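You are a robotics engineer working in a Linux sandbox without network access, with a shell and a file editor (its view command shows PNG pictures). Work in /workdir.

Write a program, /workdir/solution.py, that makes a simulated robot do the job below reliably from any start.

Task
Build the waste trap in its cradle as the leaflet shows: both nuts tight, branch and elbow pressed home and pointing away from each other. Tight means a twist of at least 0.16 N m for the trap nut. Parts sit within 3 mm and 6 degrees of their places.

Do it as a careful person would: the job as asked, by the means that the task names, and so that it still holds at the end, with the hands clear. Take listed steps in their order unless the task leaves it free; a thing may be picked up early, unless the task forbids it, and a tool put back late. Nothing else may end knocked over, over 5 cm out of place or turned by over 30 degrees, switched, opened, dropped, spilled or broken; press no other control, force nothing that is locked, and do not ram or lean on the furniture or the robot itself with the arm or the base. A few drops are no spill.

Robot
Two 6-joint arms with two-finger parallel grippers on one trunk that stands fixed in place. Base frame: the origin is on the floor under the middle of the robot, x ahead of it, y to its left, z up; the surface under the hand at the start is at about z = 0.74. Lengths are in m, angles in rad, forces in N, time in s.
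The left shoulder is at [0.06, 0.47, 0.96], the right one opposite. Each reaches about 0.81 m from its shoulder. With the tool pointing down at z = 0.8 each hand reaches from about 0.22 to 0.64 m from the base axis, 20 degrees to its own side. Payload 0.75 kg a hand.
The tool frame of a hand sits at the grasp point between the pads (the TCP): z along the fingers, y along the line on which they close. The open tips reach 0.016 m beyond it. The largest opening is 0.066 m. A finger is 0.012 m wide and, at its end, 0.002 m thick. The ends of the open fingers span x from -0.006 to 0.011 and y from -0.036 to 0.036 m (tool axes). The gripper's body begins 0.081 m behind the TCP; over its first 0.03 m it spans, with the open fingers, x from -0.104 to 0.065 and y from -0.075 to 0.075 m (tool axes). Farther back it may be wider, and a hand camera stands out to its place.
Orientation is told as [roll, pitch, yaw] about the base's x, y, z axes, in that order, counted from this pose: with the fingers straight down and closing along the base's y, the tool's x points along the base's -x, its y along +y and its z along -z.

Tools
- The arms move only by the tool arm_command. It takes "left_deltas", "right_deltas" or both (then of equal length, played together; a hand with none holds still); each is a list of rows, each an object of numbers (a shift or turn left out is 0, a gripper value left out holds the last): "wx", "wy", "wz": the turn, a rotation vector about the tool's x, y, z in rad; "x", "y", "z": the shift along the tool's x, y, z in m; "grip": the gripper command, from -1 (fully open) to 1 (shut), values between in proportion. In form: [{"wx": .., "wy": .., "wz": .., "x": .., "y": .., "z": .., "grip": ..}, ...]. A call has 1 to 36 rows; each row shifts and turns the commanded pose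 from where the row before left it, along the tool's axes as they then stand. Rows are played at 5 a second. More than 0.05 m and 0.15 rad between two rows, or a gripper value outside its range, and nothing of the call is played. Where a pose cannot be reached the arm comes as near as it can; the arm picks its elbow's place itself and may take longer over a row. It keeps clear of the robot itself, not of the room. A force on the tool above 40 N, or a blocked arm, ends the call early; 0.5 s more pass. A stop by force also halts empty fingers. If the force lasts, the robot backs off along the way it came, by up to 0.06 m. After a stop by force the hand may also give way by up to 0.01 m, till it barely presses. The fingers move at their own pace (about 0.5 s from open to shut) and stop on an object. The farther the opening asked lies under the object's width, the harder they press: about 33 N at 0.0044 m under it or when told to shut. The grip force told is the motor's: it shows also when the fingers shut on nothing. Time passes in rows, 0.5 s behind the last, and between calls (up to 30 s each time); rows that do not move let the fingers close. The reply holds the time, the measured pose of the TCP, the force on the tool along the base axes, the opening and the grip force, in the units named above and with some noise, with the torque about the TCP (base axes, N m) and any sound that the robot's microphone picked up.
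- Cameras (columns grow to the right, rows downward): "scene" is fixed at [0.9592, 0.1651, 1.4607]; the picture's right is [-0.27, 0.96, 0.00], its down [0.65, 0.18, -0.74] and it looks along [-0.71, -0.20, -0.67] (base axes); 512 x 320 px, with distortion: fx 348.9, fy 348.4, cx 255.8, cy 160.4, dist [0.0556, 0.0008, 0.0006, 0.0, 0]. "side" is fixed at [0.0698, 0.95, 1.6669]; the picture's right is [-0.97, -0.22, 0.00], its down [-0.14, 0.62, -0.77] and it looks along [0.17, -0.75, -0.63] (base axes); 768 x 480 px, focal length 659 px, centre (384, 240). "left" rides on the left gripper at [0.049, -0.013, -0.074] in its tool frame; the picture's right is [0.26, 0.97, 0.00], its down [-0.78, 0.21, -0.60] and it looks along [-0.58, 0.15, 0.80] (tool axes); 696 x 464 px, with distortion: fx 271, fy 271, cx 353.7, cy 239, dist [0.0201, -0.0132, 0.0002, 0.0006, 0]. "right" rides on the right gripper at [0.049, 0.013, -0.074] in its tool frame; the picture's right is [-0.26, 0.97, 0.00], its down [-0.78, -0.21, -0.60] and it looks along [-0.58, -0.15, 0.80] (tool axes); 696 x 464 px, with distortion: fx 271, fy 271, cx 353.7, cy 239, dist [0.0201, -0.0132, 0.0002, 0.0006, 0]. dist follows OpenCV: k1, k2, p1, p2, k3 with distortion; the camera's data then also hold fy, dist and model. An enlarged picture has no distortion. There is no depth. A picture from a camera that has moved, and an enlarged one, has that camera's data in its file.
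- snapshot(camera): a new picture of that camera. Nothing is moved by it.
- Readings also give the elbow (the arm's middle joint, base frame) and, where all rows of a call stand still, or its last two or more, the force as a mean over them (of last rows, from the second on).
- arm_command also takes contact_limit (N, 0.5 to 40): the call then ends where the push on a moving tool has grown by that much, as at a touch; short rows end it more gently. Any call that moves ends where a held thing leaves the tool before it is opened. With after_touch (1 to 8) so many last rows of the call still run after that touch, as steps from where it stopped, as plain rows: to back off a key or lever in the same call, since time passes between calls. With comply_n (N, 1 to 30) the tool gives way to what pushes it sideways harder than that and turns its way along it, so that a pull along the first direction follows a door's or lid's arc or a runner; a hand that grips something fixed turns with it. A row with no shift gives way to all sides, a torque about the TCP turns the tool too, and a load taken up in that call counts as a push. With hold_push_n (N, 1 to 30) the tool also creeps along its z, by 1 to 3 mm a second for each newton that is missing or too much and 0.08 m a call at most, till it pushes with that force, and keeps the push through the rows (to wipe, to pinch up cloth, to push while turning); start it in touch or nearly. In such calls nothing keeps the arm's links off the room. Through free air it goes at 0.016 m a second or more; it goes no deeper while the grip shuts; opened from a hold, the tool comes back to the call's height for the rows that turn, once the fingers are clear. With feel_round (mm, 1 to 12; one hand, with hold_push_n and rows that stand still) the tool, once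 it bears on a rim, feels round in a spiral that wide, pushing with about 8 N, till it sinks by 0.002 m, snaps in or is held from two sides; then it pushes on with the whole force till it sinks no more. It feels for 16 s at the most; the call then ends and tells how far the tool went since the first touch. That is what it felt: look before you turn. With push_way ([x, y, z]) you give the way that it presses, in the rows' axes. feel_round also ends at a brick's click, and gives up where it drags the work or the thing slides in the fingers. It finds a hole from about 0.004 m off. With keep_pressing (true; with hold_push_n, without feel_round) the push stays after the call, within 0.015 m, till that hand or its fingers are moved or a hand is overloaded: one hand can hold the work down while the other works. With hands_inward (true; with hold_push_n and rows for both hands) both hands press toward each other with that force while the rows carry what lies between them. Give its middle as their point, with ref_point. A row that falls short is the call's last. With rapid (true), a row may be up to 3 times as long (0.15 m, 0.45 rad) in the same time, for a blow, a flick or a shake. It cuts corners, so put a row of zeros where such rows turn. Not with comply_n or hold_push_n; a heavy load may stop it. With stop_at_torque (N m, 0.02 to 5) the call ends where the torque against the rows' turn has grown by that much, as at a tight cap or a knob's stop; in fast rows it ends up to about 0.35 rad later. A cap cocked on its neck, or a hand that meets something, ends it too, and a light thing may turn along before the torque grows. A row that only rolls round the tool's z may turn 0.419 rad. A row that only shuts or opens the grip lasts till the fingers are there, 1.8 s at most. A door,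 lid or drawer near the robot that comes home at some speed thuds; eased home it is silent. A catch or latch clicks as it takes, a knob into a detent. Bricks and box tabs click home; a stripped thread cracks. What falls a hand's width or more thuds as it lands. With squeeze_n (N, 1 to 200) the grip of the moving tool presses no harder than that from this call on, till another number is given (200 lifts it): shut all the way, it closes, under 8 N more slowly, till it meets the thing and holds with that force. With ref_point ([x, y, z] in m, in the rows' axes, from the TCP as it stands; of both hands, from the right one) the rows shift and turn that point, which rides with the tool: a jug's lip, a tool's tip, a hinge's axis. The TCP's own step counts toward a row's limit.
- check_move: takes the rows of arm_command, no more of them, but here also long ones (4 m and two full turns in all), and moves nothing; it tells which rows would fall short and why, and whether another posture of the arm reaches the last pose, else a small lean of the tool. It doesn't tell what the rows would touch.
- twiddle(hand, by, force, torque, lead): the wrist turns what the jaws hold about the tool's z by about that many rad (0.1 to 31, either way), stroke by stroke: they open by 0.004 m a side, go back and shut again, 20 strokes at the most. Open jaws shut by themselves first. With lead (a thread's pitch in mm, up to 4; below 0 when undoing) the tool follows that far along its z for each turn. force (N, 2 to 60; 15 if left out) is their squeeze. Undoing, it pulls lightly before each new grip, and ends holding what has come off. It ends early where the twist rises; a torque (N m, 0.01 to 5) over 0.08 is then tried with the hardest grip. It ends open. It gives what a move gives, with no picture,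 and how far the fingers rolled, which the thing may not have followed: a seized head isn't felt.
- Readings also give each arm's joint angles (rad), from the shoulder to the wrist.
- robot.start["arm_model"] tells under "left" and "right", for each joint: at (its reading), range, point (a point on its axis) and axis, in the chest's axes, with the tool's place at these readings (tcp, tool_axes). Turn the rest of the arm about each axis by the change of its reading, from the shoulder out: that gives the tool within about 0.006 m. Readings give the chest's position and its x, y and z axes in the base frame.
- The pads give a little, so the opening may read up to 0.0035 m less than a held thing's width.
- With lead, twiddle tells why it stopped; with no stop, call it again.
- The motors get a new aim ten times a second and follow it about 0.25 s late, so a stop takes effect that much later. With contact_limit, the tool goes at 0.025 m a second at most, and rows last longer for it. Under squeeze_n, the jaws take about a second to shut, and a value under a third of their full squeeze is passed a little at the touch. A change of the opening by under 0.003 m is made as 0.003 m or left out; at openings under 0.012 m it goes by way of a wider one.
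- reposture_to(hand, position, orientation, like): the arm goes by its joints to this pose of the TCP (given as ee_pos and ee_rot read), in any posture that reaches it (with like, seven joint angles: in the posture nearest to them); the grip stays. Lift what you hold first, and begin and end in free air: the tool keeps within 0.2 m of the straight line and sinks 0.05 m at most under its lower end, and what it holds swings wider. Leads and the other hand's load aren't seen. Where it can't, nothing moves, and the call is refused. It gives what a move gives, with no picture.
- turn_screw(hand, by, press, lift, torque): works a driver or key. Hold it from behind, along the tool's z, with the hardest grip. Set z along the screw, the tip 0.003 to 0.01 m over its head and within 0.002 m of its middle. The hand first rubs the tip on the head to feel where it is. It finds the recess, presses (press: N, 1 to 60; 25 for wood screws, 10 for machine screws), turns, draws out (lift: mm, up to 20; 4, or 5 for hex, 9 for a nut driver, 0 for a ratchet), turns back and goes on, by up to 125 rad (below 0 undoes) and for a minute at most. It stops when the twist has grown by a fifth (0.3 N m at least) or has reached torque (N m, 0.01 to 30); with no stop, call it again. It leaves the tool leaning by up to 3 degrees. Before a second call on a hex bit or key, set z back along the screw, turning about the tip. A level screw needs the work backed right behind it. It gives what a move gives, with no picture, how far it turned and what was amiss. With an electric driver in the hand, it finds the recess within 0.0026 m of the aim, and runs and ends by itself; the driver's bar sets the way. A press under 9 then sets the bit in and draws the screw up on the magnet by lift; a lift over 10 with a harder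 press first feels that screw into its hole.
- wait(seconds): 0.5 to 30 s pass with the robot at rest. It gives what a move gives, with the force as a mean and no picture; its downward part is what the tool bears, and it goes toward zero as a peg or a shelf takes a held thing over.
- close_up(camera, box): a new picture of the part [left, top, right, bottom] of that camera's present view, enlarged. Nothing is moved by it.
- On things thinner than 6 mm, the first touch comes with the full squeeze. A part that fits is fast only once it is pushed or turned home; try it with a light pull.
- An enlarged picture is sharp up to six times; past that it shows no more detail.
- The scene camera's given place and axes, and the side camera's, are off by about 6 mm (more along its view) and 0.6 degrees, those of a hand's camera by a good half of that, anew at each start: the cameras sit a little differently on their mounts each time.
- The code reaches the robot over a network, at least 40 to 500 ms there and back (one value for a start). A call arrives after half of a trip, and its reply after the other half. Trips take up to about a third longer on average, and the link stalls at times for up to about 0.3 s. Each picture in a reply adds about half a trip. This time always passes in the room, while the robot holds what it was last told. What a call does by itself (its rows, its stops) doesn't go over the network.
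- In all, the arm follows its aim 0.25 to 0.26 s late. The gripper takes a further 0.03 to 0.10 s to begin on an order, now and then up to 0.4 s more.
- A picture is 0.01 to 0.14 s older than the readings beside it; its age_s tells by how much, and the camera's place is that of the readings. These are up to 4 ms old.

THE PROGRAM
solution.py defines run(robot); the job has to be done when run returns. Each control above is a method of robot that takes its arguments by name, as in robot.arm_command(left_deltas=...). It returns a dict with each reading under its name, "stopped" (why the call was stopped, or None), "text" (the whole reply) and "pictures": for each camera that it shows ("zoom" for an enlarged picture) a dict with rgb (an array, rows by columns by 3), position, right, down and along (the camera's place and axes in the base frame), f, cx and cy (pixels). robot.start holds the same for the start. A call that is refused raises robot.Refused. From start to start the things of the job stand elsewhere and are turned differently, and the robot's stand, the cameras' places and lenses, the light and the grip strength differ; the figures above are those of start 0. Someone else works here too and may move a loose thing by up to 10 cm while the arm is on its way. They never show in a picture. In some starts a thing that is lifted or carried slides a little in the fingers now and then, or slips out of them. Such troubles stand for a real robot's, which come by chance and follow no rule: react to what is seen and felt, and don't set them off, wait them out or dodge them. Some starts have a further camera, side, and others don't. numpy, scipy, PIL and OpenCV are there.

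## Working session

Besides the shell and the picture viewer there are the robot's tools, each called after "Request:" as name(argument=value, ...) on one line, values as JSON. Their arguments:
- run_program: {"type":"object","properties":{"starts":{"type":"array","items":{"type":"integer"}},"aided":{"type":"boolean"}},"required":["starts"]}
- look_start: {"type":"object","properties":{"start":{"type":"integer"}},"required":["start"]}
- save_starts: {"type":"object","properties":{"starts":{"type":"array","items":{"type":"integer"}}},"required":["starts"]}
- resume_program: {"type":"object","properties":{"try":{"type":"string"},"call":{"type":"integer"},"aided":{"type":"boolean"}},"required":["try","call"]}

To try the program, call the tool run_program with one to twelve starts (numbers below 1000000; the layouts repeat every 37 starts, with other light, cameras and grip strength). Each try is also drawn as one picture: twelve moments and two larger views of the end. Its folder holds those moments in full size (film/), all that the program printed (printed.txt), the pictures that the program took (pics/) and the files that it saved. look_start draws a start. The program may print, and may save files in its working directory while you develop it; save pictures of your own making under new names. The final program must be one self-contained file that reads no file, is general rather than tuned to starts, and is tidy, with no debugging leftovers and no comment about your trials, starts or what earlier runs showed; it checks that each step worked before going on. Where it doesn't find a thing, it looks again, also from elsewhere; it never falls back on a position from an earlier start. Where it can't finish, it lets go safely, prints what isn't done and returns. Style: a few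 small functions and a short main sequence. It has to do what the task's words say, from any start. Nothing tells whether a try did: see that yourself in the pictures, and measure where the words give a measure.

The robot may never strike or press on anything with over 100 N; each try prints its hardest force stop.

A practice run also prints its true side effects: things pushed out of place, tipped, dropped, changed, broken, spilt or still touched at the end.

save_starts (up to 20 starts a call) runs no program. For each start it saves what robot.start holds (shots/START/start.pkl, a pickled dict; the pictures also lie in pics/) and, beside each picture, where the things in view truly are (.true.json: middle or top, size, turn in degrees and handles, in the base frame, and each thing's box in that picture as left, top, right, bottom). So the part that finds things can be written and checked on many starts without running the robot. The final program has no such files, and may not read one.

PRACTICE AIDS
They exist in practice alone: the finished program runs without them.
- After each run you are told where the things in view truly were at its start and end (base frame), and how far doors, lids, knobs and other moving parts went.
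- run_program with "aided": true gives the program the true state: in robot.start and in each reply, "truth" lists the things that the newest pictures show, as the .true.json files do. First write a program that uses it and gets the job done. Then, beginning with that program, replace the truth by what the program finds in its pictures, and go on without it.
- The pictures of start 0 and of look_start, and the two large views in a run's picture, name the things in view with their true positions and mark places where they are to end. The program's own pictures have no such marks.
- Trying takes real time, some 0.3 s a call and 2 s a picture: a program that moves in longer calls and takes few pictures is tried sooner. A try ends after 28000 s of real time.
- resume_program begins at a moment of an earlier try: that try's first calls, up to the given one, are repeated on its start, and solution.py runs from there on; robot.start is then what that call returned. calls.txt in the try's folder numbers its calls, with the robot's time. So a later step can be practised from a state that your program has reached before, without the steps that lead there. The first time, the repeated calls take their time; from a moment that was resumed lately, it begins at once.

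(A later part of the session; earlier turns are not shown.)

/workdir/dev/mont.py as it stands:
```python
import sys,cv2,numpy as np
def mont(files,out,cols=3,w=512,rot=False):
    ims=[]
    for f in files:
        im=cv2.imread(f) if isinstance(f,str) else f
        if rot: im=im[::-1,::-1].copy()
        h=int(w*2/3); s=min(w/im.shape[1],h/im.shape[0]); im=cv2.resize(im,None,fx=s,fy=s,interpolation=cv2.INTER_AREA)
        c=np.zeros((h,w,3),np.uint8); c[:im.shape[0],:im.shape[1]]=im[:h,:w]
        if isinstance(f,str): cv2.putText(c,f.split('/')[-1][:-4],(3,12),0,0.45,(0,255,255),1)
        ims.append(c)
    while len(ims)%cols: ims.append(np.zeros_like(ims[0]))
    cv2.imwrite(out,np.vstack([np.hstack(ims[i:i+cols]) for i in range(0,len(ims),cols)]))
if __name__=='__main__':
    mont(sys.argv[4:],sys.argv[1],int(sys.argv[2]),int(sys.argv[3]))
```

View /workdir/runs/045_start99/film.png

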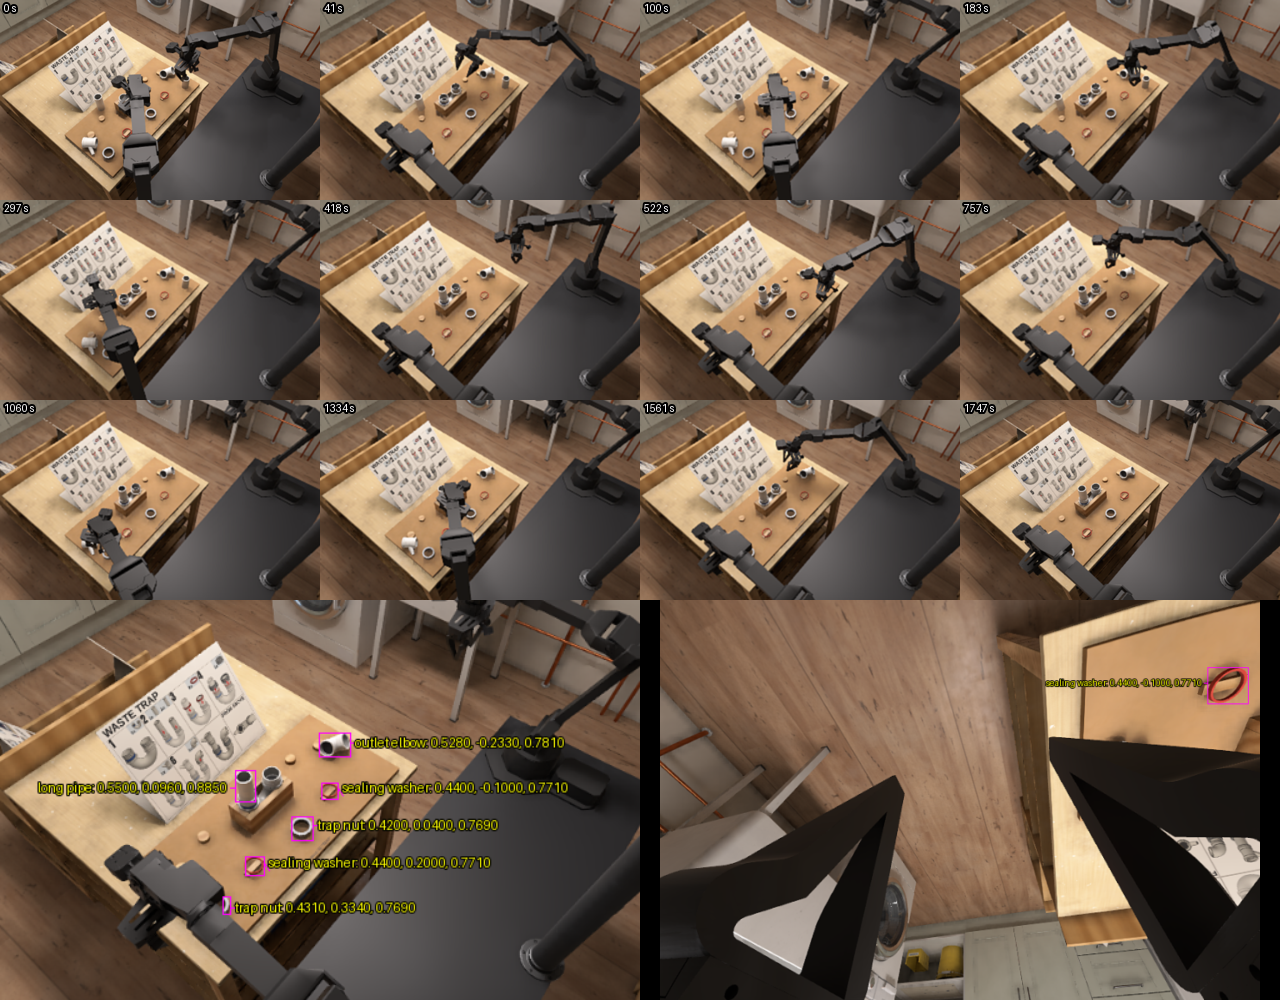

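```bash
cd /workdir; n=$(grep -n "== state.*branch" runs/045_start96/log.txt | cut -d: -f1); tail -n +$n runs/045_start96/log.txt | grep -v -E "^   #|  base|  load" | cut -c1-170 | head -110
```

```text
== state 630 branch
plan elbow right cost 35.1 pitch 150 lean 34 [35.  0. 46.] 1
relook elbow True 0.81 [-0.36 -1.46 -1.18] [242.92 -64.41 783.1 ]
plan elbow right cost 58.3 pitch -120 lean 18 [35.  0. 46.] 1
plan elbow left cost 3.1 pitch 120 lean 15 [ 0.  0. 12.] 1
plan elbow left cost 3.1 pitch 127 lean 20 [ 0.  0. 12.] 1
plan elbow left cost 2.8 pitch 120 lean 14 [ 0.  0. 12.] 1
plan elbow left cost 2.7 pitch 120 lean 14 [ 0.  0. 12.] 1
plan elbow left cost 2.7 pitch 120 lean 14 [ 0.  0. 12.] 1
plan elbow right cost 2.9 pitch 127 lean 16 [ 0.  0. 12.] 1
RELAY 6 [-0.1   0.06 -0.1 ]
plan elbow left cost 3.1 pitch 120 lean 15 [ 0.  0. 12.] 1
relook elbow True 0.72 [ 2.36 -2.92  0.4 ] [245.28 -67.33 783.5 ]
relook elbow True 0.73 [-1.09 -0.23 -0.44] [244.19 -67.56 783.07]
relook elbow True 0.69 [-0.16 -0.12  0.07] [244.04 -67.67 783.14]
  miss [ 0.77 -0.45 -0.4 ]
shut t 1081.0 tcp [264.14 -70.84 795.9 ] lead [  3. -11.  -4.   0.  -9.   3.] F [-5.4, 14.2, 3.3] M [-0.04, -0.1, 0.0] gap 0.0462 30.4 
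DRAW IN [18.08  0.05  0.  ] 12 [23.17 23.58 23.99 24.4  24.81 25.22 25.63 26.04 26.45 26.87 27.28 27.69]
FREE 12.557593168872605
carry 0 0.22748107968276815 1 lean 15 yaw -107
ROUTE [-20.3  -21.05 -22.25 -23.01 -22.27 -21.1  -21.96]
put down t 1087.8 tcp [315.33  21.58 797.68] lead [ 3. -1. -8. -2.  7. -0.] F [1.0, -4.7, 4.6] M [0.34, 0.11, 0.13] gap 0.0462 30.0 
1.4212595991398569
clear [ 0.49 -1.84  3.98]
plan elbow right cost 4.5 pitch 82 lean 52 [35.  0. 46.] 1
relook elbow True 0.76 [ 0.24  2.52 -1.52] [304.69   6.81 783.33]
plan elbow right cost 4.7 pitch -82 lean 55 [35.  0. 46.] -1
plan elbow right cost 4.7 pitch -82 lean 55 [35.  0. 46.] -1
relook elbow True 0.74 [-2.01  1.44 -0.55] [302.68   8.25 782.77]
relook elbow True 0.81 [ 0.48 -0.13  0.17] [303.16   8.12 782.95]
relook elbow True 0.83 [ 0.31 -0.26 -0.5 ] [303.47   7.86 782.45]
  miss [-0.89  0.46  0.37]
shut t 1117.5 tcp [292.34 -18.15 798.07] lead [ 4. -4. -9.  5. -2. -3.] F [-2.6, -6.8, 5.2] M [-0.07, -0.02, -0.03] gap 0.0454 30.0 
DRAW IN [0. 0. 0.] 12 [15.14 15.14 15.14 15.14 15.14 15.14 15.14 15.14 15.14 15.14 15.14 15.14]
FREE 41.40037654300101
carry 0 0.0 1 lean 83 yaw -90
REFUSED it found no way there; nothing moved [ 1.05 -1.4   1.49 -2.82 -0.58  2.81] [ 0.39 -1.29  1.67  1.58  1.14  0.84]
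FOLLOW 0.67 [ 0.24 -0.35  0.74] [ 0.09 -0.62 -0.08]
lower [-8.25  0.61 20.09] [ 2. -6.  6. 13.  3. -7.] tip 0.0
lower [-2.37  0.17  5.  ] [ 3. -2.  1. 11.  6. -5.] tip 0.0
lower [ 1.88 -0.26  4.78] [  6. -21.   6.  12.  -4.  -8.] tip 0.0
lower [0.29 0.08 2.46] [  4. -21.   4.   6.  -3.  -7.] tip 0.0
lower [0.93 0.81 0.28] [  5. -19.  10.   6.  -9. -11.] tip 0.4
lower [0.86 0.92 0.24] [  3. -14.  10.  -4. -11.  -7.] tip 0.5
lower [1.03 0.44 0.64] [  2.  -7.   8.  -9. -13.   1.] tip 0.7
lower [1.22 0.62 0.5 ] [  2.  -4.  10.  -9. -19.  -2.] tip 0.5
lower [-0.33 -0.17  0.59] [-1. -4.  6. -8.  5. -6.] tip 0.0
lower [0.97 0.75 0.33] [  3.  -4.  12.  -2. -11. -10.] tip 0.2
lower [0.37 0.87 0.62] [ -1.   3.  12.  -9. -13. -10.] tip 0.2
lower [0.82 0.72 0.66] [  1.   7.  11.  -8. -20.  -7.] tip 0.3
lower [1.33 0.99 0.83] [ -0.  12.  12. -12. -23.  -2.] tip 0.3
lower [ 0.05 -0.08  1.02] [ 1. 10. 13. -8.  2. -6.] tip 0.0
lower [0.72 0.41 0.63] [  3.  10.  11. -12. -17.  -2.] tip 0.1
lower [0.81 1.17 0.98] [  0.  14.  13. -12. -23.  -9.] tip 0.2
lower [1.97 0.98 1.12] [  0.  19.  16. -10. -26. -15.] tip 0.7
lower [0.62 0.47 1.29] [ -1.  15.  13. -22.  -2.   6.] tip 0.0
lower [0.47 0.37 1.52] [  5.  15.  16. -25. -22.  -1.] tip 0.3
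lower [1.14 0.58 1.39] [  7.  21.  14. -28. -32.  -6.] tip 1.3
lower [3.5  3.88 1.5 ] [  5.  22.   5. -29. -33.  -0.] tip 6.3
lower [-1.07  0.96 12.38] [  5. -37. -16.  -7.  -5.   9.] tip 0.0
lower [-2.63 -1.26  2.62] [  3.  -3. -14.   0.  -1.   2.] tip 0.0
lower [1.71 0.58 3.6 ] [  4. -23.  -7.   5.  -1.  -2.] tip 0.0
lower [1.77 1.31 5.13] [  4. -23.   3.  12.   0.  -3.] tip 0.0
lower [1.02 0.61 4.15] [  3. -23.   6.   7.  -0.  -1.] tip 0.0
lower [-0.04 -0.01  2.98] [  4. -23.   7.   8.  -1.  -1.] tip 0.0
lower [0.03 0.54 1.83] [  5. -19.   6.  -5. -14. -10.] tip 0.2
lower [0.72 1.2  1.79] [  5. -10.  10.   5. -14. -16.] tip 0.3
lower [0.79 0.69 2.07] [  4.  -3.   7.  -9. -22.  -7.] tip 1.0
lower [1.69 1.05 1.39] [  7.   4.   9. -10. -24. -10.] tip 1.8
lower [-0.06 -0.55  2.14] [  2.   2.   8. -11.  -5.   1.] tip 0.0
lower [1.1 0.6 1.3] [  5.   5.   9.  -8. -16. -14.] tip 0.1
lower [1.92 1.49 1.92] [  4.   9.  12. -13. -22. -12.] tip 0.7
lower [0.87 1.4  1.75] [ -0.   5.  -7. -18.  -2.   7.] tip 0.0
lower [-0.2   0.66  2.17] [ -1.   4.  -3. -13.   1.   0.] tip 0.0
lower [0.6  0.99 1.7 ] [  8.   4.  -1. -15. -21.  -5.] tip 0.4
lower [2.64 2.72 1.46] [  5.   9.   5. -22. -18.  -6.] tip 3.0
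lower [0.61 0.88 2.41] [ -1.   9.  -6. -23.   1.   5.] tip 0.0
lower [1.45 1.59 1.7 ] [  6.   7.  -1. -30. -20.   2.] tip 1.0
TROUBLE elbow it does not find its seat
clear [ 0.42 -0.2   2.54]
FOLLOW 0.69 [-0.26 -2.19 -0.21] [-0.2   0.1  -0.55]
SEAT elbow 0.32 [-7.29 -1.34] short -2.7 [11.63  7.33] yaw -122.7
FOLLOW 0.72 [-0.03 -2.21 -0.08] [-0.28 -0.3  -0.27]
SEAT elbow 0.43 [-3.45 64.79] short 7.3 [  4.47 -53.98] yaw 1.6
FOLLOW 0.72 [-1.47  0.55 -0.37] [-0.01  0.2  -0.27]
SEAT elbow 0.24 [8.13 5.28] short 14.3 [ -5.33 -10.43] yaw 90.1
identify False [0.17 0.04 0.78] [('elbow', np.float64(0.15)), ('elbow', np.float64(0.11)), ('elbow', np.float64(0.11))]
identify True [0.17 0.04 0.78] [('elbow', np.float64(0.12)), ('elbow', np.float64(0.12)), ('elbow', np.float64(0.12)), ('elbow', np.float64(0.12))]
identify False [0.18 0.22 0.78] [('elbow', np.float64(0.0)), ('elbow', np.float64(0.0)), ('elbow', np.float64(0.0))]
identify True [0.18 0.22 0.78] [('elbow', np.float64(0.07)), ('elbow', np.float64(0.05)), ('elbow', np.float64(0.05)), ('elbow', np.float64(0.05))]
identify False [0.17 0.16 0.78] [('elbow', np.float64(0.18)), ('elbow', np.float64(0.12)), ('elbow', np.float64(0.0))]
identify True [0.17 0.16 0.78] [('elbow', np.float64(0.15)), ('elbow', np.float64(0.15)), ('elbow', np.float64(0.15)), ('elbow', np.float64(0.14))]
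identify False [ 0.18 -0.05  0.78] [('elbow', np.float64(0.0)), ('elbow', np.float64(0.0)), ('elbow', np.float64(0.0))]
identify True [ 0.18 -0.05  0.78] [('elbow', np.float64(0.13)), ('elbow', np.float64(0.12)), ('elbow', np.float64(0.11)), ('elbow', np.float64(0.11))]
TROUBLE elbow it is nowhere to be seen
clear [-0.4   0.5   3.42]
FOLLOW 0.69 [-1.04 -1.99  0.21] [-0.2   0.12 -0.56]
SEAT elbow 0.30 [-4.08  1.02] short -9.1 [10.62  7.59] yaw -124.7
FOLLOW 0.71 [-0.23 -2.18  0.46] [-0.26 -0.26 -0.31]
SEAT elbow 0.43 [-3.66 64.47] short 8.5 [  5.03 -54.67] yaw -1.4
FOLLOW 0.72 [-1.47  0.71 -0.28] [ 0.02  0.21 -0.29]
SEAT elbow 0.23 [7.82 5.86] short 14.4 [ -4.17 -11.52] yaw 91.2
identify False [ 0.18 -0.05  0.78] [('elbow', np.float64(0.0)), ('elbow', np.float64(0.0)), ('elbow', np.float64(0.0))]
identify True [ 0.18 -0.05  0.78] [('elbow', np.float64(0.13)), ('elbow', np.float64(0.12)), ('elbow', np.float64(0.12)), ('elbow', np.float64(0.12))]
TROUBLE elbow it is nowhere to be seen
clear [-0.04 -0.12  4.55]
FOLLOW 0.69 [-1.01 -1.97 -0.06] [-0.18  0.11 -0.52]
SEAT elbow 0.31 [3.4  7.59] short 1.1 [-4.24 -1.8 ] yaw -55.1
FOLLOW 0.71 [-0.26 -2.62  0.  ] [-0.35 -0.25 -0.26]
SEAT elbow 0.40 [-3.8  63.61] short 8.5 [  4.54 -54.79] yaw 1.9
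```

```bash
cd /workdir; n=$(grep -n "REFUSED it found no way" runs/045_start96/log.txt | tail -1| cut -d: -f1); tail -n +$n runs/045_start96/log.txt | head -24 | cut -c1-150; m=$(grep -n "TROUBLE elbow it does not" runs/045_start96/log.txt | cut -d: -f1); sed -n "$((m-4)),$((m+12))p" runs/045_start96/log.txt | cut -c1-150; ls runs/045_start96/v7[0-9][0-9]_* | xargs -n1 basename | tr '\n' ' '
```

```text
REFUSED it found no way there; nothing moved [ 1.05 -1.4   1.49 -2.82 -0.58  2.81] [ 0.39 -1.29  1.67  1.58  1.14  0.84]
FOLLOW 0.67 [ 0.24 -0.35  0.74] [ 0.09 -0.62 -0.08]
   # 673 follow
  load 0.79 gap 0.0454 [ 4.47 -8.28 -0.52] [11.47  0.56]
  base 0.76 [-0.14 -1.36  2.9 ] [-0.54  0.57]
   # 674 sight
lower [-8.25  0.61 20.09] [ 2. -6.  6. 13.  3. -7.] tip 0.0
  load 0.76 gap 0.0454 [ 2.01 -2.57 -0.14] [3.89 0.5 ]
  base 0.76 [-1.26 -2.02  2.12] [-0.65  0.58]
   # 676 sight
lower [-2.37  0.17  5.  ] [ 3. -2.  1. 11.  6. -5.] tip 0.0
  load 0.75 gap 0.0454 [ 0.21 -0.25  0.  ] [0.32 0.24]
  base 0.71 [-1.52 -2.29  1.85] [-0.75  0.61]
   # 678 sight
lower [ 1.88 -0.26  4.78] [  6. -21.   6.  12.  -4.  -8.] tip 0.0
  load 0.75 gap 0.0454 [ 0.03 -0.12 -0.05] [0.25 0.17]
  base 0.71 [-2.   -1.89  2.04] [-0.86  0.67]
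   # 680 sight
lower [0.29 0.08 2.46] [  4. -21.   4.   6.  -3.  -7.] tip 0.0
  load 0.76 gap 0.0454 [-0.17  0.14 -0.03] [-0.78  0.64]
  base 0.75 [-1.82 -1.77  1.97] [-0.75  0.61]
   # 682 sight
lower [0.93 0.81 0.28] [  5. -19.  10.   6.  -9. -11.] tip 0.4
  load 0.76 gap 0.0454 [0.   0.09 0.01] [-0.65  0.41]
  load 0.78 gap 0.0454 [0.53 0.39 0.43] [-0.39 -2.1 ]
  base 0.80 [-1.32 -0.59 -0.17] [-0.29  0.1 ]
   # 752 sight
lower [1.45 1.59 1.7 ] [  6.   7.  -1. -30. -20.   2.] tip 1.0
TROUBLE elbow it does not find its seat
clear [ 0.42 -0.2   2.54]
FOLLOW 0.69 [-0.26 -2.19 -0.21] [-0.2   0.1  -0.55]
   # 760 follow
SEAT elbow 0.32 [-7.29 -1.34] short -2.7 [11.63  7.33] yaw -122.7
   # 761 seat
FOLLOW 0.72 [-0.03 -2.21 -0.08] [-0.28 -0.3  -0.27]
   # 764 follow
SEAT elbow 0.43 [-3.45 64.79] short 7.3 [  4.47 -53.98] yaw 1.6
   # 765 seat
FOLLOW 0.72 [-1.47  0.55 -0.37] [-0.01  0.2  -0.27]
   # 768 follow
SEAT elbow 0.24 [8.13 5.28] short 14.3 [ -5.33 -10.43] yaw 90.1
v700_sight.jpg v702_sight.jpg v704_sight.jpg v706_sight.jpg v708_sight.jpg v710_sight.jpg v712_sight.jpg v714_sight.jpg v716_sight.jpg v718_sight.jpg v720_sight.jpg v722_sight.jpg v724_sight.jpg v726_sight.jpg v728_sight.jpg v730_sight.jpg v732_sight.jpg v734_sight.jpg v736_sight.jpg v738_sight.jpg v740_sight.jpg v742_sight.jpg v744_sight.jpg v746_sight.jpg v748_sight.jpg v750_sight.jpg v752_sight.jpg v760_follow.jpg v761_seat.jpg v764_follow.jpg v765_seat.jpg v768_follow.jpg v769_seat.jpg v772_wide.jpg v775_wide.jpg v778_wide.jpg v782_wide.jpg v787_wide.jpg v790_wide.jpg v791_ident.jpg v794_wide.jpg v797_wide.jpg v798_ident.jpg 
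```

```bash
cd /workdir; R=runs/045_start96; sed -n '750,760p' $R/calls.txt; python3 dev/mont.py /tmp/a.png 3 460 $R/v682_sight.jpg $R/v700_sight.jpg $R/v714_sight.jpg $R/v752_sight.jpg $R/v760_follow.jpg $R/v764_follow.jpg; ls $R/film
```

```text
750 1192.1 s close_up
751 1193.4 s arm_command
752 1193.5 s close_up
753 1194.8 s arm_command
754 1196.8 s arm_command
755 1199.0 s arm_command
756 1201.7 s arm_command
757 1204.3 s reposture_to
758 1205.3 s arm_command
759 1207.1 s reposture_to
760 1207.2 s close_up
00_0s.png
01_36s.png
02_135s.png
03_208s.png
04_344s.png
05_471s.png
06_729s.png
07_1003s.png
08_1246s.png
09_1456s.png
10_1796s.png
11_2089s.png
```

View /tmp/a.png

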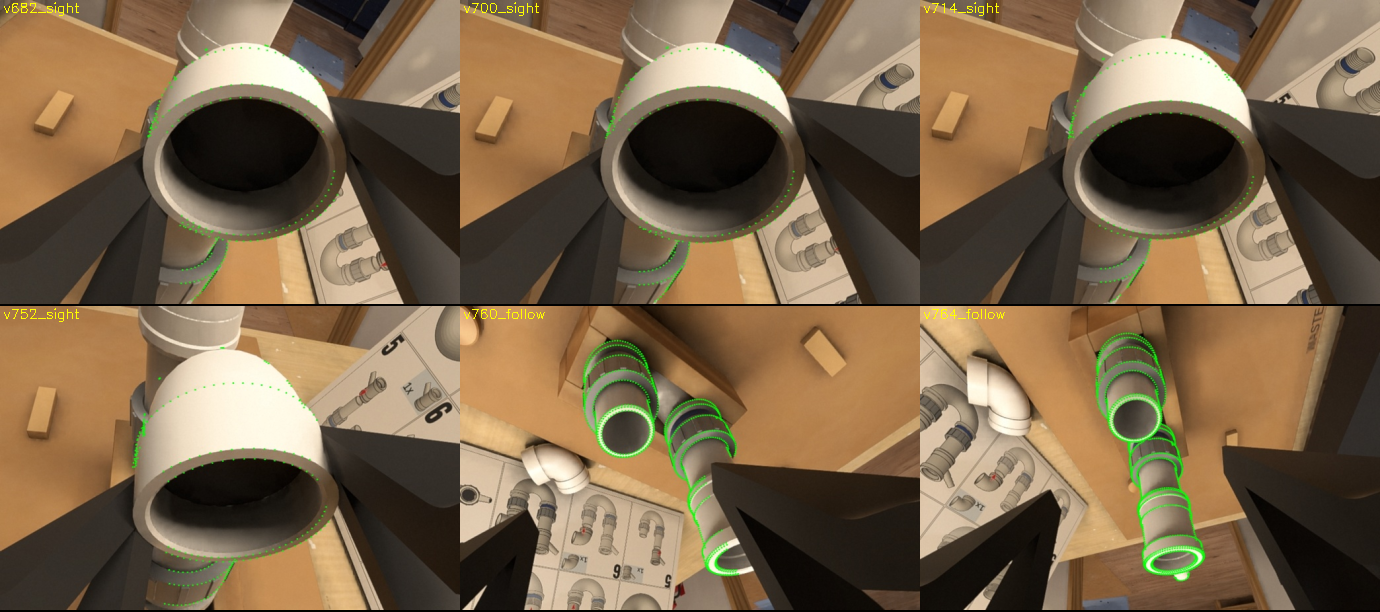

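View /workdir/runs/045_start96/film.png

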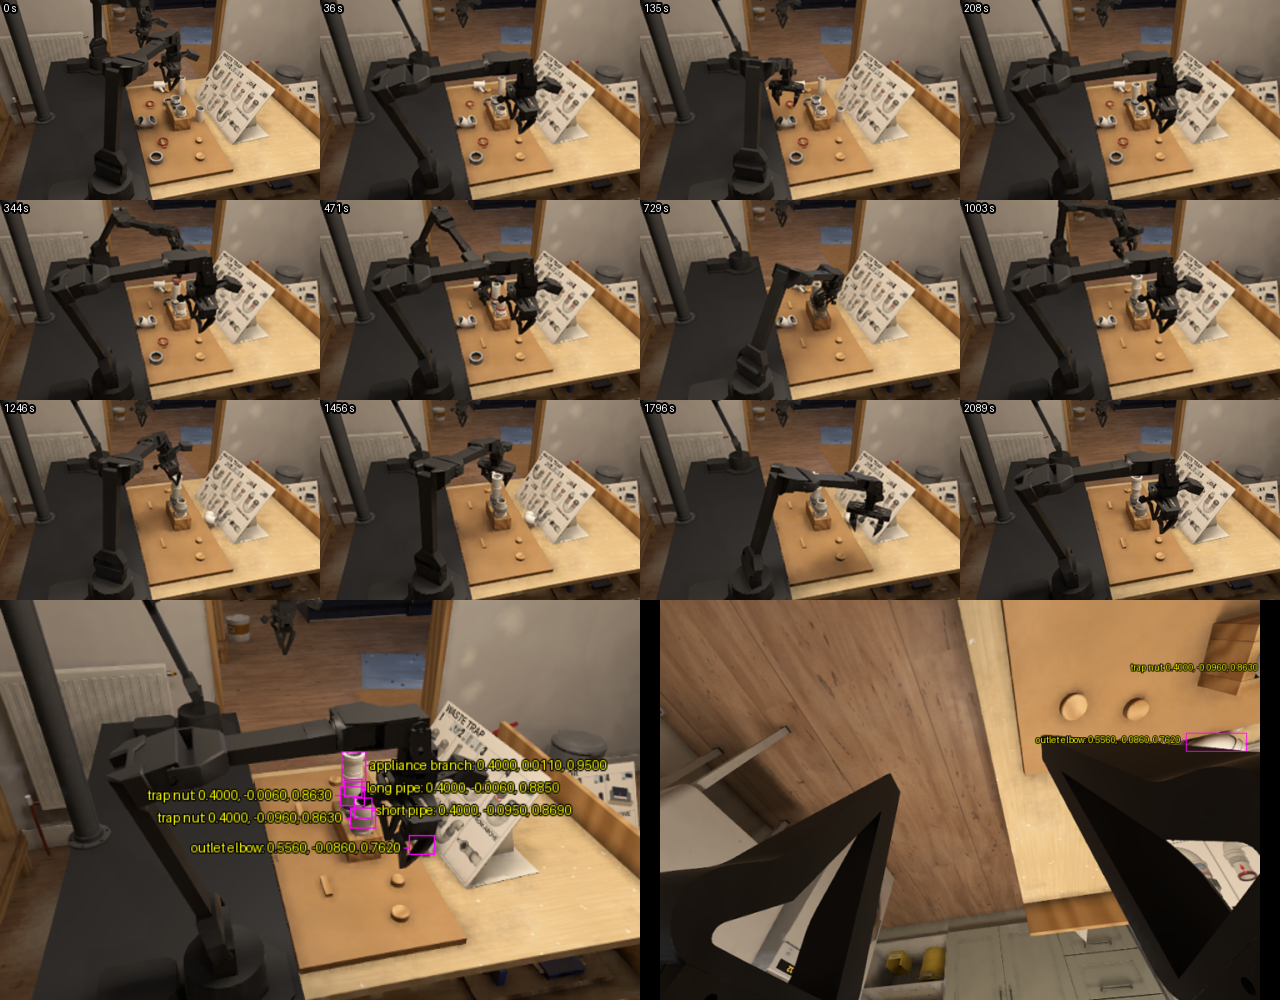

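```bash
cd /workdir; n=$(grep -n "== state.*washer" runs/045_start92/log.txt | head -1| cut -d: -f1); tail -n +$n runs/045_start92/log.txt | grep -v -E "  base|  load|FOLLOW|SEAT|follow|seat|identify|wide|ident" | sed 's/lead \[[^]]*\]//' | tr -s ' ' | awk '/^ # /{printf " #%s",$2; next}{printf "\n%s",substr($0,1,170)}' | head -90
```

```text
== state 391 washer
relook nut True 0.78 [ 0.9 -1.75 -0.08] [502.93 155.27 773.41] #394
relook washer True 0.89 [ 1.13 -0. -2.08] [476.79 151.8 777.3 ] #395
plan washer left cost 53.9 pitch 45 lean 1 [-22.2 5.31 13.95] 1
plan washer left cost 55.3 pitch 45 lean 1 [-22.2 5.31 13.95] 1
plan washer left cost 56.3 pitch 37 lean 9 [22.2 3.94 14.54] 1
plan washer left cost 56.3 pitch 37 lean 9 [22.2 3.94 14.54] 1
plan washer left cost 55.1 pitch 45 lean 1 [-22.2 5.31 13.95] 1
plan washer left cost 55.1 pitch 45 lean 1 [-22.2 5.31 13.95] 1
plan washer left cost 55.1 pitch 45 lean 1 [-22.2 5.31 13.95] 1
plan washer left cost 54.0 pitch 45 lean 1 [-22.2 5.31 13.95] 1
plan washer left cost 53.9 pitch 45 lean 1 [-22.2 5.31 13.95] 1
plan washer left cost 55.8 pitch 37 lean 9 [22.2 3.94 14.54] 1
plan washer left cost 57.4 pitch 37 lean 31 [-12.91 18.48 14.54] 1
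plan washer left cost 53.9 pitch 45 lean 1 [-22.2 5.31 13.95] 1
plan washer left cost 53.9 pitch 45 lean 1 [-22.2 5.31 13.95] 1
RELAY 0 [-0.04 -0.14 -0.1 ]
plan washer left cost 55.3 pitch 45 lean 1 [-22.2 5.31 13.95] 1
relook washer True 0.89 [-0.21 -0.21 1.32] [476.58 151.59 778.63] #400
relook washer True 0.89 [-0.14 0.42 -0.78] [476.43 152.01 777.84] #402
STOP stopped in row 6 (left hand): the force on the tool passed its limit at 51 N (the readings are from after the stop); the commanded pose is now the measured one ["lef
TROUBLE washer the hand met something
clear [ 0.07 -0.34 -1.36]
plan washer left cost 33.9 pitch 45 lean 11 [22.82 -0.62 13.95] 1
relook nut True 0.78 [ 0.52 -0.5 0.34] [503.45 154.77 773.75] #422
relook washer True 0.89 [ 0.89 -0.52 0.2 ] [477.32 151.5 778.04] #423
plan washer left cost 54.9 pitch 45 lean 2 [-22.2 5.31 13.95] 1
plan washer left cost 56.3 pitch 45 lean 2 [-22.2 5.31 13.95] 1
plan washer left cost 57.3 pitch 37 lean 31 [-12.91 18.48 14.54] 1
plan washer left cost 57.6 pitch 37 lean 31 [-12.91 18.48 14.54] 1
plan washer left cost 56.1 pitch 45 lean 2 [-22.2 5.31 13.95] 1
plan washer left cost 56.1 pitch 45 lean 2 [-22.2 5.31 13.95] 1
plan washer left cost 56.1 pitch 45 lean 2 [-22.2 5.31 13.95] 1
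plan washer left cost 55.1 pitch 45 lean 2 [-22.2 5.31 13.95] 1
plan washer left cost 54.9 pitch 45 lean 2 [-22.2 5.31 13.95] 1
plan washer left cost 56.4 pitch 37 lean 31 [-12.91 18.48 14.54] 1
plan washer left cost 57.5 pitch 37 lean 31 [-12.91 18.48 14.54] 1
plan washer left cost 54.9 pitch 45 lean 2 [-22.2 5.31 13.95] 1
plan washer left cost 54.9 pitch 45 lean 2 [-22.2 5.31 13.95] 1
RELAY 0 [-0.04 -0.14 -0.1 ]
plan washer left cost 56.3 pitch 45 lean 2 [-22.2 5.31 13.95] 1
relook washer True 0.87 [-0.7 1.08 -0.17] [476.62 152.57 777.87] #428
relook washer True 0.89 [ 0.14 -0.2 -0.21] [476.77 152.38 777.66] #430
STOP stopped in row 5 (left hand): the force on the tool passed its limit at 45 N (the readings are from after the stop); the commanded pose is now the measured one ["lef
TROUBLE washer the hand met something
clear [0.84 0.24 0.22]
plan washer left cost 53.5 pitch 45 lean 32 [-11.94 19.45 13.95] 1
relook nut True 0.77 [-1.27 1.21 -1.57] [502.18 155.99 772.18] #450
relook washer True 0.89 [-0.86 0.39 -1.07] [475.9 152.77 776.59] #451
plan washer left cost 56.7 pitch 45 lean 1 [22.2 5.31 13.95] 1
plan washer left cost 58.0 pitch 45 lean 1 [22.2 5.31 13.95] 1
plan washer left cost 57.9 pitch 45 lean 1 [22.2 5.31 13.95] 1
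plan washer left cost 79.4 pitch 45 lean 1 [22.2 5.31 13.95] 1
plan washer left cost 57.9 pitch 45 lean 1 [22.2 5.31 13.95] 1
plan washer left cost 57.9 pitch 45 lean 1 [22.2 5.31 13.95] 1
plan washer left cost 57.9 pitch 45 lean 1 [22.2 5.31 13.95] 1
plan washer left cost 56.7 pitch 45 lean 1 [22.2 5.31 13.95] 1
plan washer left cost 57.4 pitch 45 lean 1 [22.2 5.31 13.95] 1
plan washer left cost 57.0 pitch 45 lean 1 [22.2 5.31 13.95] 1
plan washer left cost 56.7 pitch 45 lean 1 [22.2 5.31 13.95] 1
RELAY 0 [-0.04 -0.14 -0.1 ]
plan washer left cost 58.0 pitch 45 lean 1 [22.2 5.31 13.95] 1
ROUTE [-9.43 -4.2 -3.04 -1.33 -2.77 -4.71 -4.86]
relook washer True 0.85 [ 1.79 -0.83 2.77] [477.69 151.94 779.35] #456
relook washer True 0.92 [-0.8 0.11 -1.17] [476.89 152.04 778.18] #458
relook washer True 0.91 [ 0.71 -0.33 0.13] [477.6 151.72 778.3 ] #460
 miss [-1.52 -7.95 -9.48]
relook washer True 0.92 [-0.1 0.68 -0.57] [477.51 152.4 777.74] #462
 miss [-4.16 -8.29 -9.27]
relook washer True 0.92 [-0.17 -0.21 0.11] [477.33 152.19 777.85] #464
 miss [-4.56 -8.53 -9.22]
relook washer True 0.93 [ 0.33 0.5 -0.14] [477.66 152.69 777.71] #466
 miss [ -7.06 -10.61 -9.06]
TROUBLE washer the fingers do not get to their place
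clear [ 2.37 5.7 -3.36]
plan washer left cost 35.0 pitch 45 lean 21 [-16.57 15.7 13.95] 1
relook nut True 0.78 [ 0.01 -0.99 1.08] [502.19 155. 773.26] #485
relook washer True 0.90 [-1.84 -1.18 -0.11] [475.82 151.51 777.6 ] #486
plan washer left cost 58.8 pitch 45 lean 1 [22.2 5.31 13.95] 1
plan washer left cost 60.0 pitch 45 lean 1 [22.2 5.31 13.95] 1
plan washer left cost 60.0 pitch 45 lean 1 [22.2 5.31 13.95] 1
plan washer left cost 62.3 pitch 37 lean 9 [22.2 3.94 14.54] 1
plan washer left cost 60.0 pitch 45 lean 1 [22.2 5.31 13.95] 1
plan washer left cost 60.0 pitch 45 lean 1 [22.2 5.31 13.95] 1
plan washer left cost 60.0 pitch 45 lean 1 [22.2 5.31 13.95] 1
plan washer left cost 58.8 pitch 45 lean 1 [22.2 5.31 13.95] 1
plan washer left cost 59.5 pitch 45 lean 1 [22.2 5.31 13.95] 1
plan washer left cost 61.9 pitch 37 lean 9 [22.2 3.94 14.54] 1
plan washer left cost 59.0 pitch 45 lean 1 [22.2 5.31 13.95] 1
```

```bash
cd /workdir; R=runs/045_start92; m=$(grep -n "TROUBLE washer it has slipped" $R/log.txt | cut -d: -f1); sed -n "$((m-22)),$((m+8))p" $R/log.txt | sed 's/lead \[[^]]*\]//' | tr -s ' ' | cut -c1-170;  python3 dev/mont.py /tmp/a.png 2 690 $R/v395_relook.jpg $R/v400_relook.jpg $R/v402_relook.jpg $R/v466_relook.jpg
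```

```text
 # 215 follow
 load 0.94 gap 0.0016 [0.05 0.03 0.29] [ 0.48 -0.29]
 base 0.82 [-0.62 -0.83 -0.44] [ 0.1 -0.17]
 # 216 sight
lower [ 0.19 1.31 20.58] [ 5. -0. -19. -4. 9. 8.] tip 0.0
 load 0.94 gap 0.0016 [-0.02 0.01 0.21] [ 0.5 -0.48]
 base 0.83 [-0.63 -1.02 -0.41] [ 0.06 -0.26]
 # 218 sight
lower [0.19 1.44 4.41] [ -3. -4. 6. 3. -10. -1.] tip 0.0
 load 0.95 gap 0.0016 [ 0.05 0.04 -0.01] [ 0.49 -0.31]
 base 0.86 [-0.45 -1.19 -0.58] [ 0.11 -0.25]
 # 220 sight
lower [0.41 0.19 2.75] [ -4. -21. 8. 3. -10. -2.] tip 0.0
 load 0.94 gap 0.0016 [-0.28 -0.16 -0.78] [-2.01 -1.63]
 base 0.86 [ 0.06 -1.12 -0.31] [ 0.12 -0.18]
 # 222 sight
lower [-0.31 -0.75 -1.69] [ -3. -20. 6. 3. -5. -1.] tip 2.6
 load 0.94 gap 0.0016 [0.36 0.15 0.97] [ 1.58 -1.03]
 base 0.92 [-1.57 -1.83 -0.55] [-0.01 -0.19]
 # 224 sight
lower [-0.51 -0.24 -1.1 ] [ 8. -20. -14. -6. 6. 10.] tip 2.3
STOP stopped in row 2 (left hand): the held thing left the tool; the commanded pose is now the measured one ["left joints allow a turn about the tool's z of: [5.061, -0.8
TROUBLE washer it has slipped out of the fingers
clear [ 0.25 0.21 -2.56]
FOLLOW 0.76 [-0.54 0.72 0.6 ] [-0.06 -0.07 0.11]
 # 232 follow
SEAT washer 0.00 [0. 0.] short -1.0 [0. 0.] yaw 0.0
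 # 233 seat
FOLLOW 0.72 [-1.16 0.18 -0.96] [ 0.2 -0.17 -0.06]
 # 236 follow
SEAT washer 0.04 [-0.47 -2.22] short 38.7 [-14.69 -18.92] yaw -4.6
```

View /tmp/a.png

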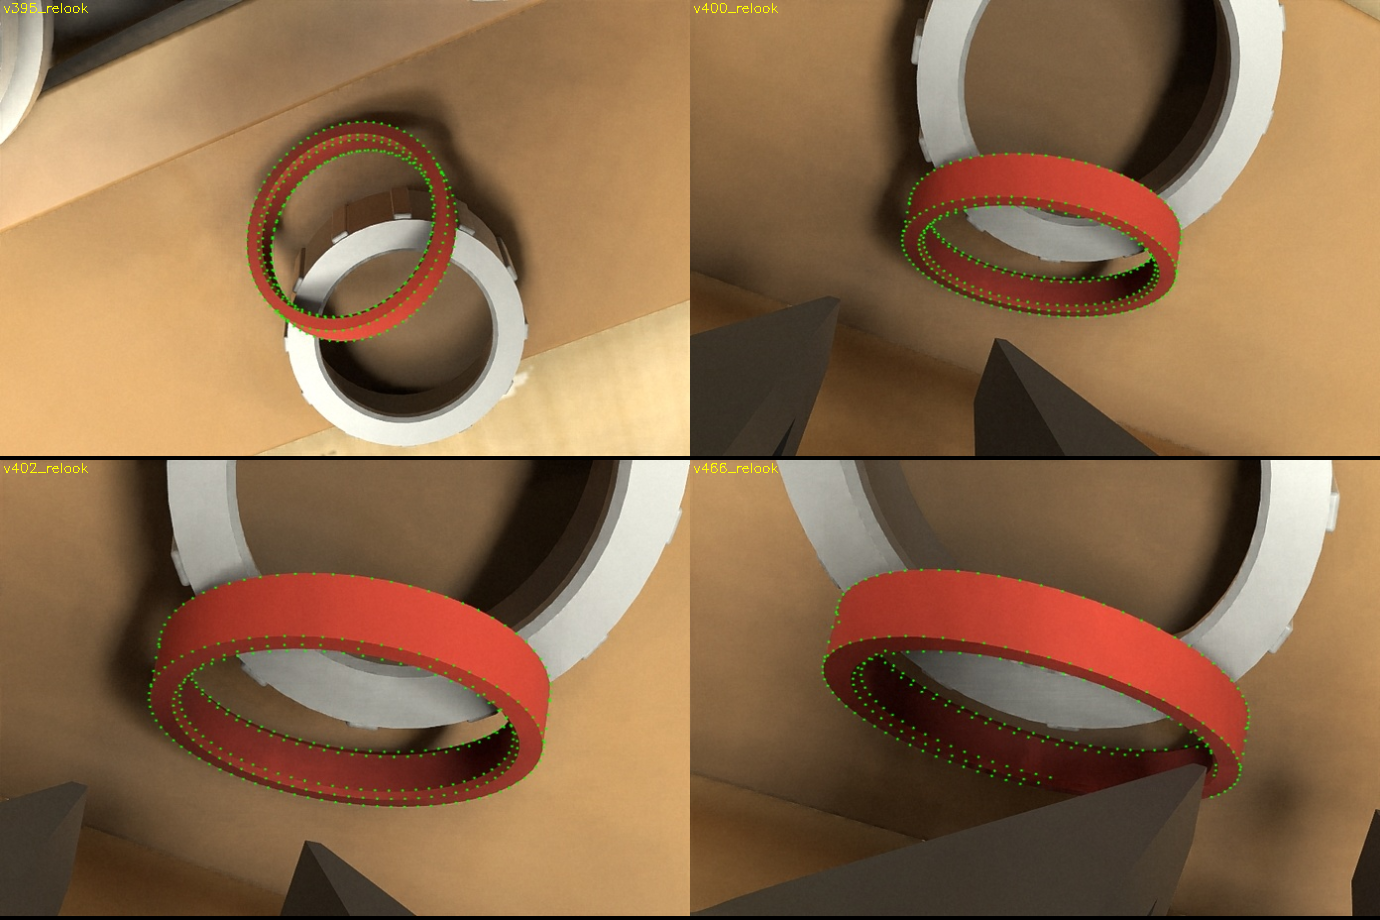

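```bash
cd /workdir; for r in runs/04[145]_start*; do grep -n -E "left the tool|slipped" $r/log.txt | head -3 | while IFS=: read n rest; do if echo "$rest" | grep -q "left the tool"; then echo "== $r line $n"; sed -n "$((n-12)),$((n))p" $r/log.txt | grep -E "^(shut|carry|lower|DRAW|FREE|JUMP|STOP|plan)" | sed 's/lead \[[^]]*\]//' | tr -s ' ' | cut -c1-130 | tail -4; fi; done; done
```

```text
== runs/044_start46 line 224
shut t 287.6 tcp [367.54 253.59 791.3 ] F [7.6, -3.8, 0.5] M [0.09, 0.25, 0.06] gap 0.0026 33.1 
FREE 3.1461824496716098
carry 0 0.0 1 lean 5 yaw 30
JUMP [-0.6 -1.19 1.71 -0.02 1.02 -2.18] [-0.6 -1.3 1.59 -0.02 1.27 -2.18] stopped (left hand): the held thing left the tool; the c
== runs/044_start47 line 983
shut t 1216.7 tcp [387.01 428.79 773.72] F [-10.2, 4.0, 5.5] M [-0.16, 0.01, 0.04] gap 0.0465 32.7 
FREE 1.4731922884492938
carry 0 0.5314384904849159 1 lean 45 yaw -180
JUMP [-0.37 -1.34 1.67 0.46 1.35 1.02] [-0.37 -1.41 1.6 0.43 1.48 1.08] stopped (left hand): the held thing left the tool; the com
== runs/045_start101 line 290
plan washer left cost 4.1 pitch 15 lean 15 [21.44 -5.75 15.09] 1
shut t 441.4 tcp [357.29 243.28 791.63] F [3.8, -2.9, -0.1] M [-0.02, -0.27, 0.02] gap 0.0015 33.2 
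STOP stopped in row 3 (left hand): the held thing left the tool; the commanded pose is now the measured one ["left joints allow a 
== runs/045_start88 line 640
plan elbow right cost 3.2 pitch 82 lean 50 [ 0. 0. 12.] 1
plan elbow right cost 3.2 pitch 82 lean 50 [ 0. 0. 12.] 1
shut t 895.8 tcp [ 431.93 -165.37 793.73] F [-6.8, -5.3, 6.7] M [0.15, -0.12, 0.12] gap 0.0466 33.2 
STOP stopped in row 4 (right hand): the held thing left the tool; the commanded pose is now the measured one ["right joints allow 
== runs/045_start92 line 286
lower [0.41 0.19 2.75] [ -4. -21. 8. 3. -10. -2.] tip 0.0
lower [-0.31 -0.75 -1.69] [ -3. -20. 6. 3. -5. -1.] tip 2.6
lower [-0.51 -0.24 -1.1 ] [ 8. -20. -14. -6. 6. 10.] tip 2.3
STOP stopped in row 2 (left hand): the held thing left the tool; the commanded pose is now the measured one ["left joints allow a 
```

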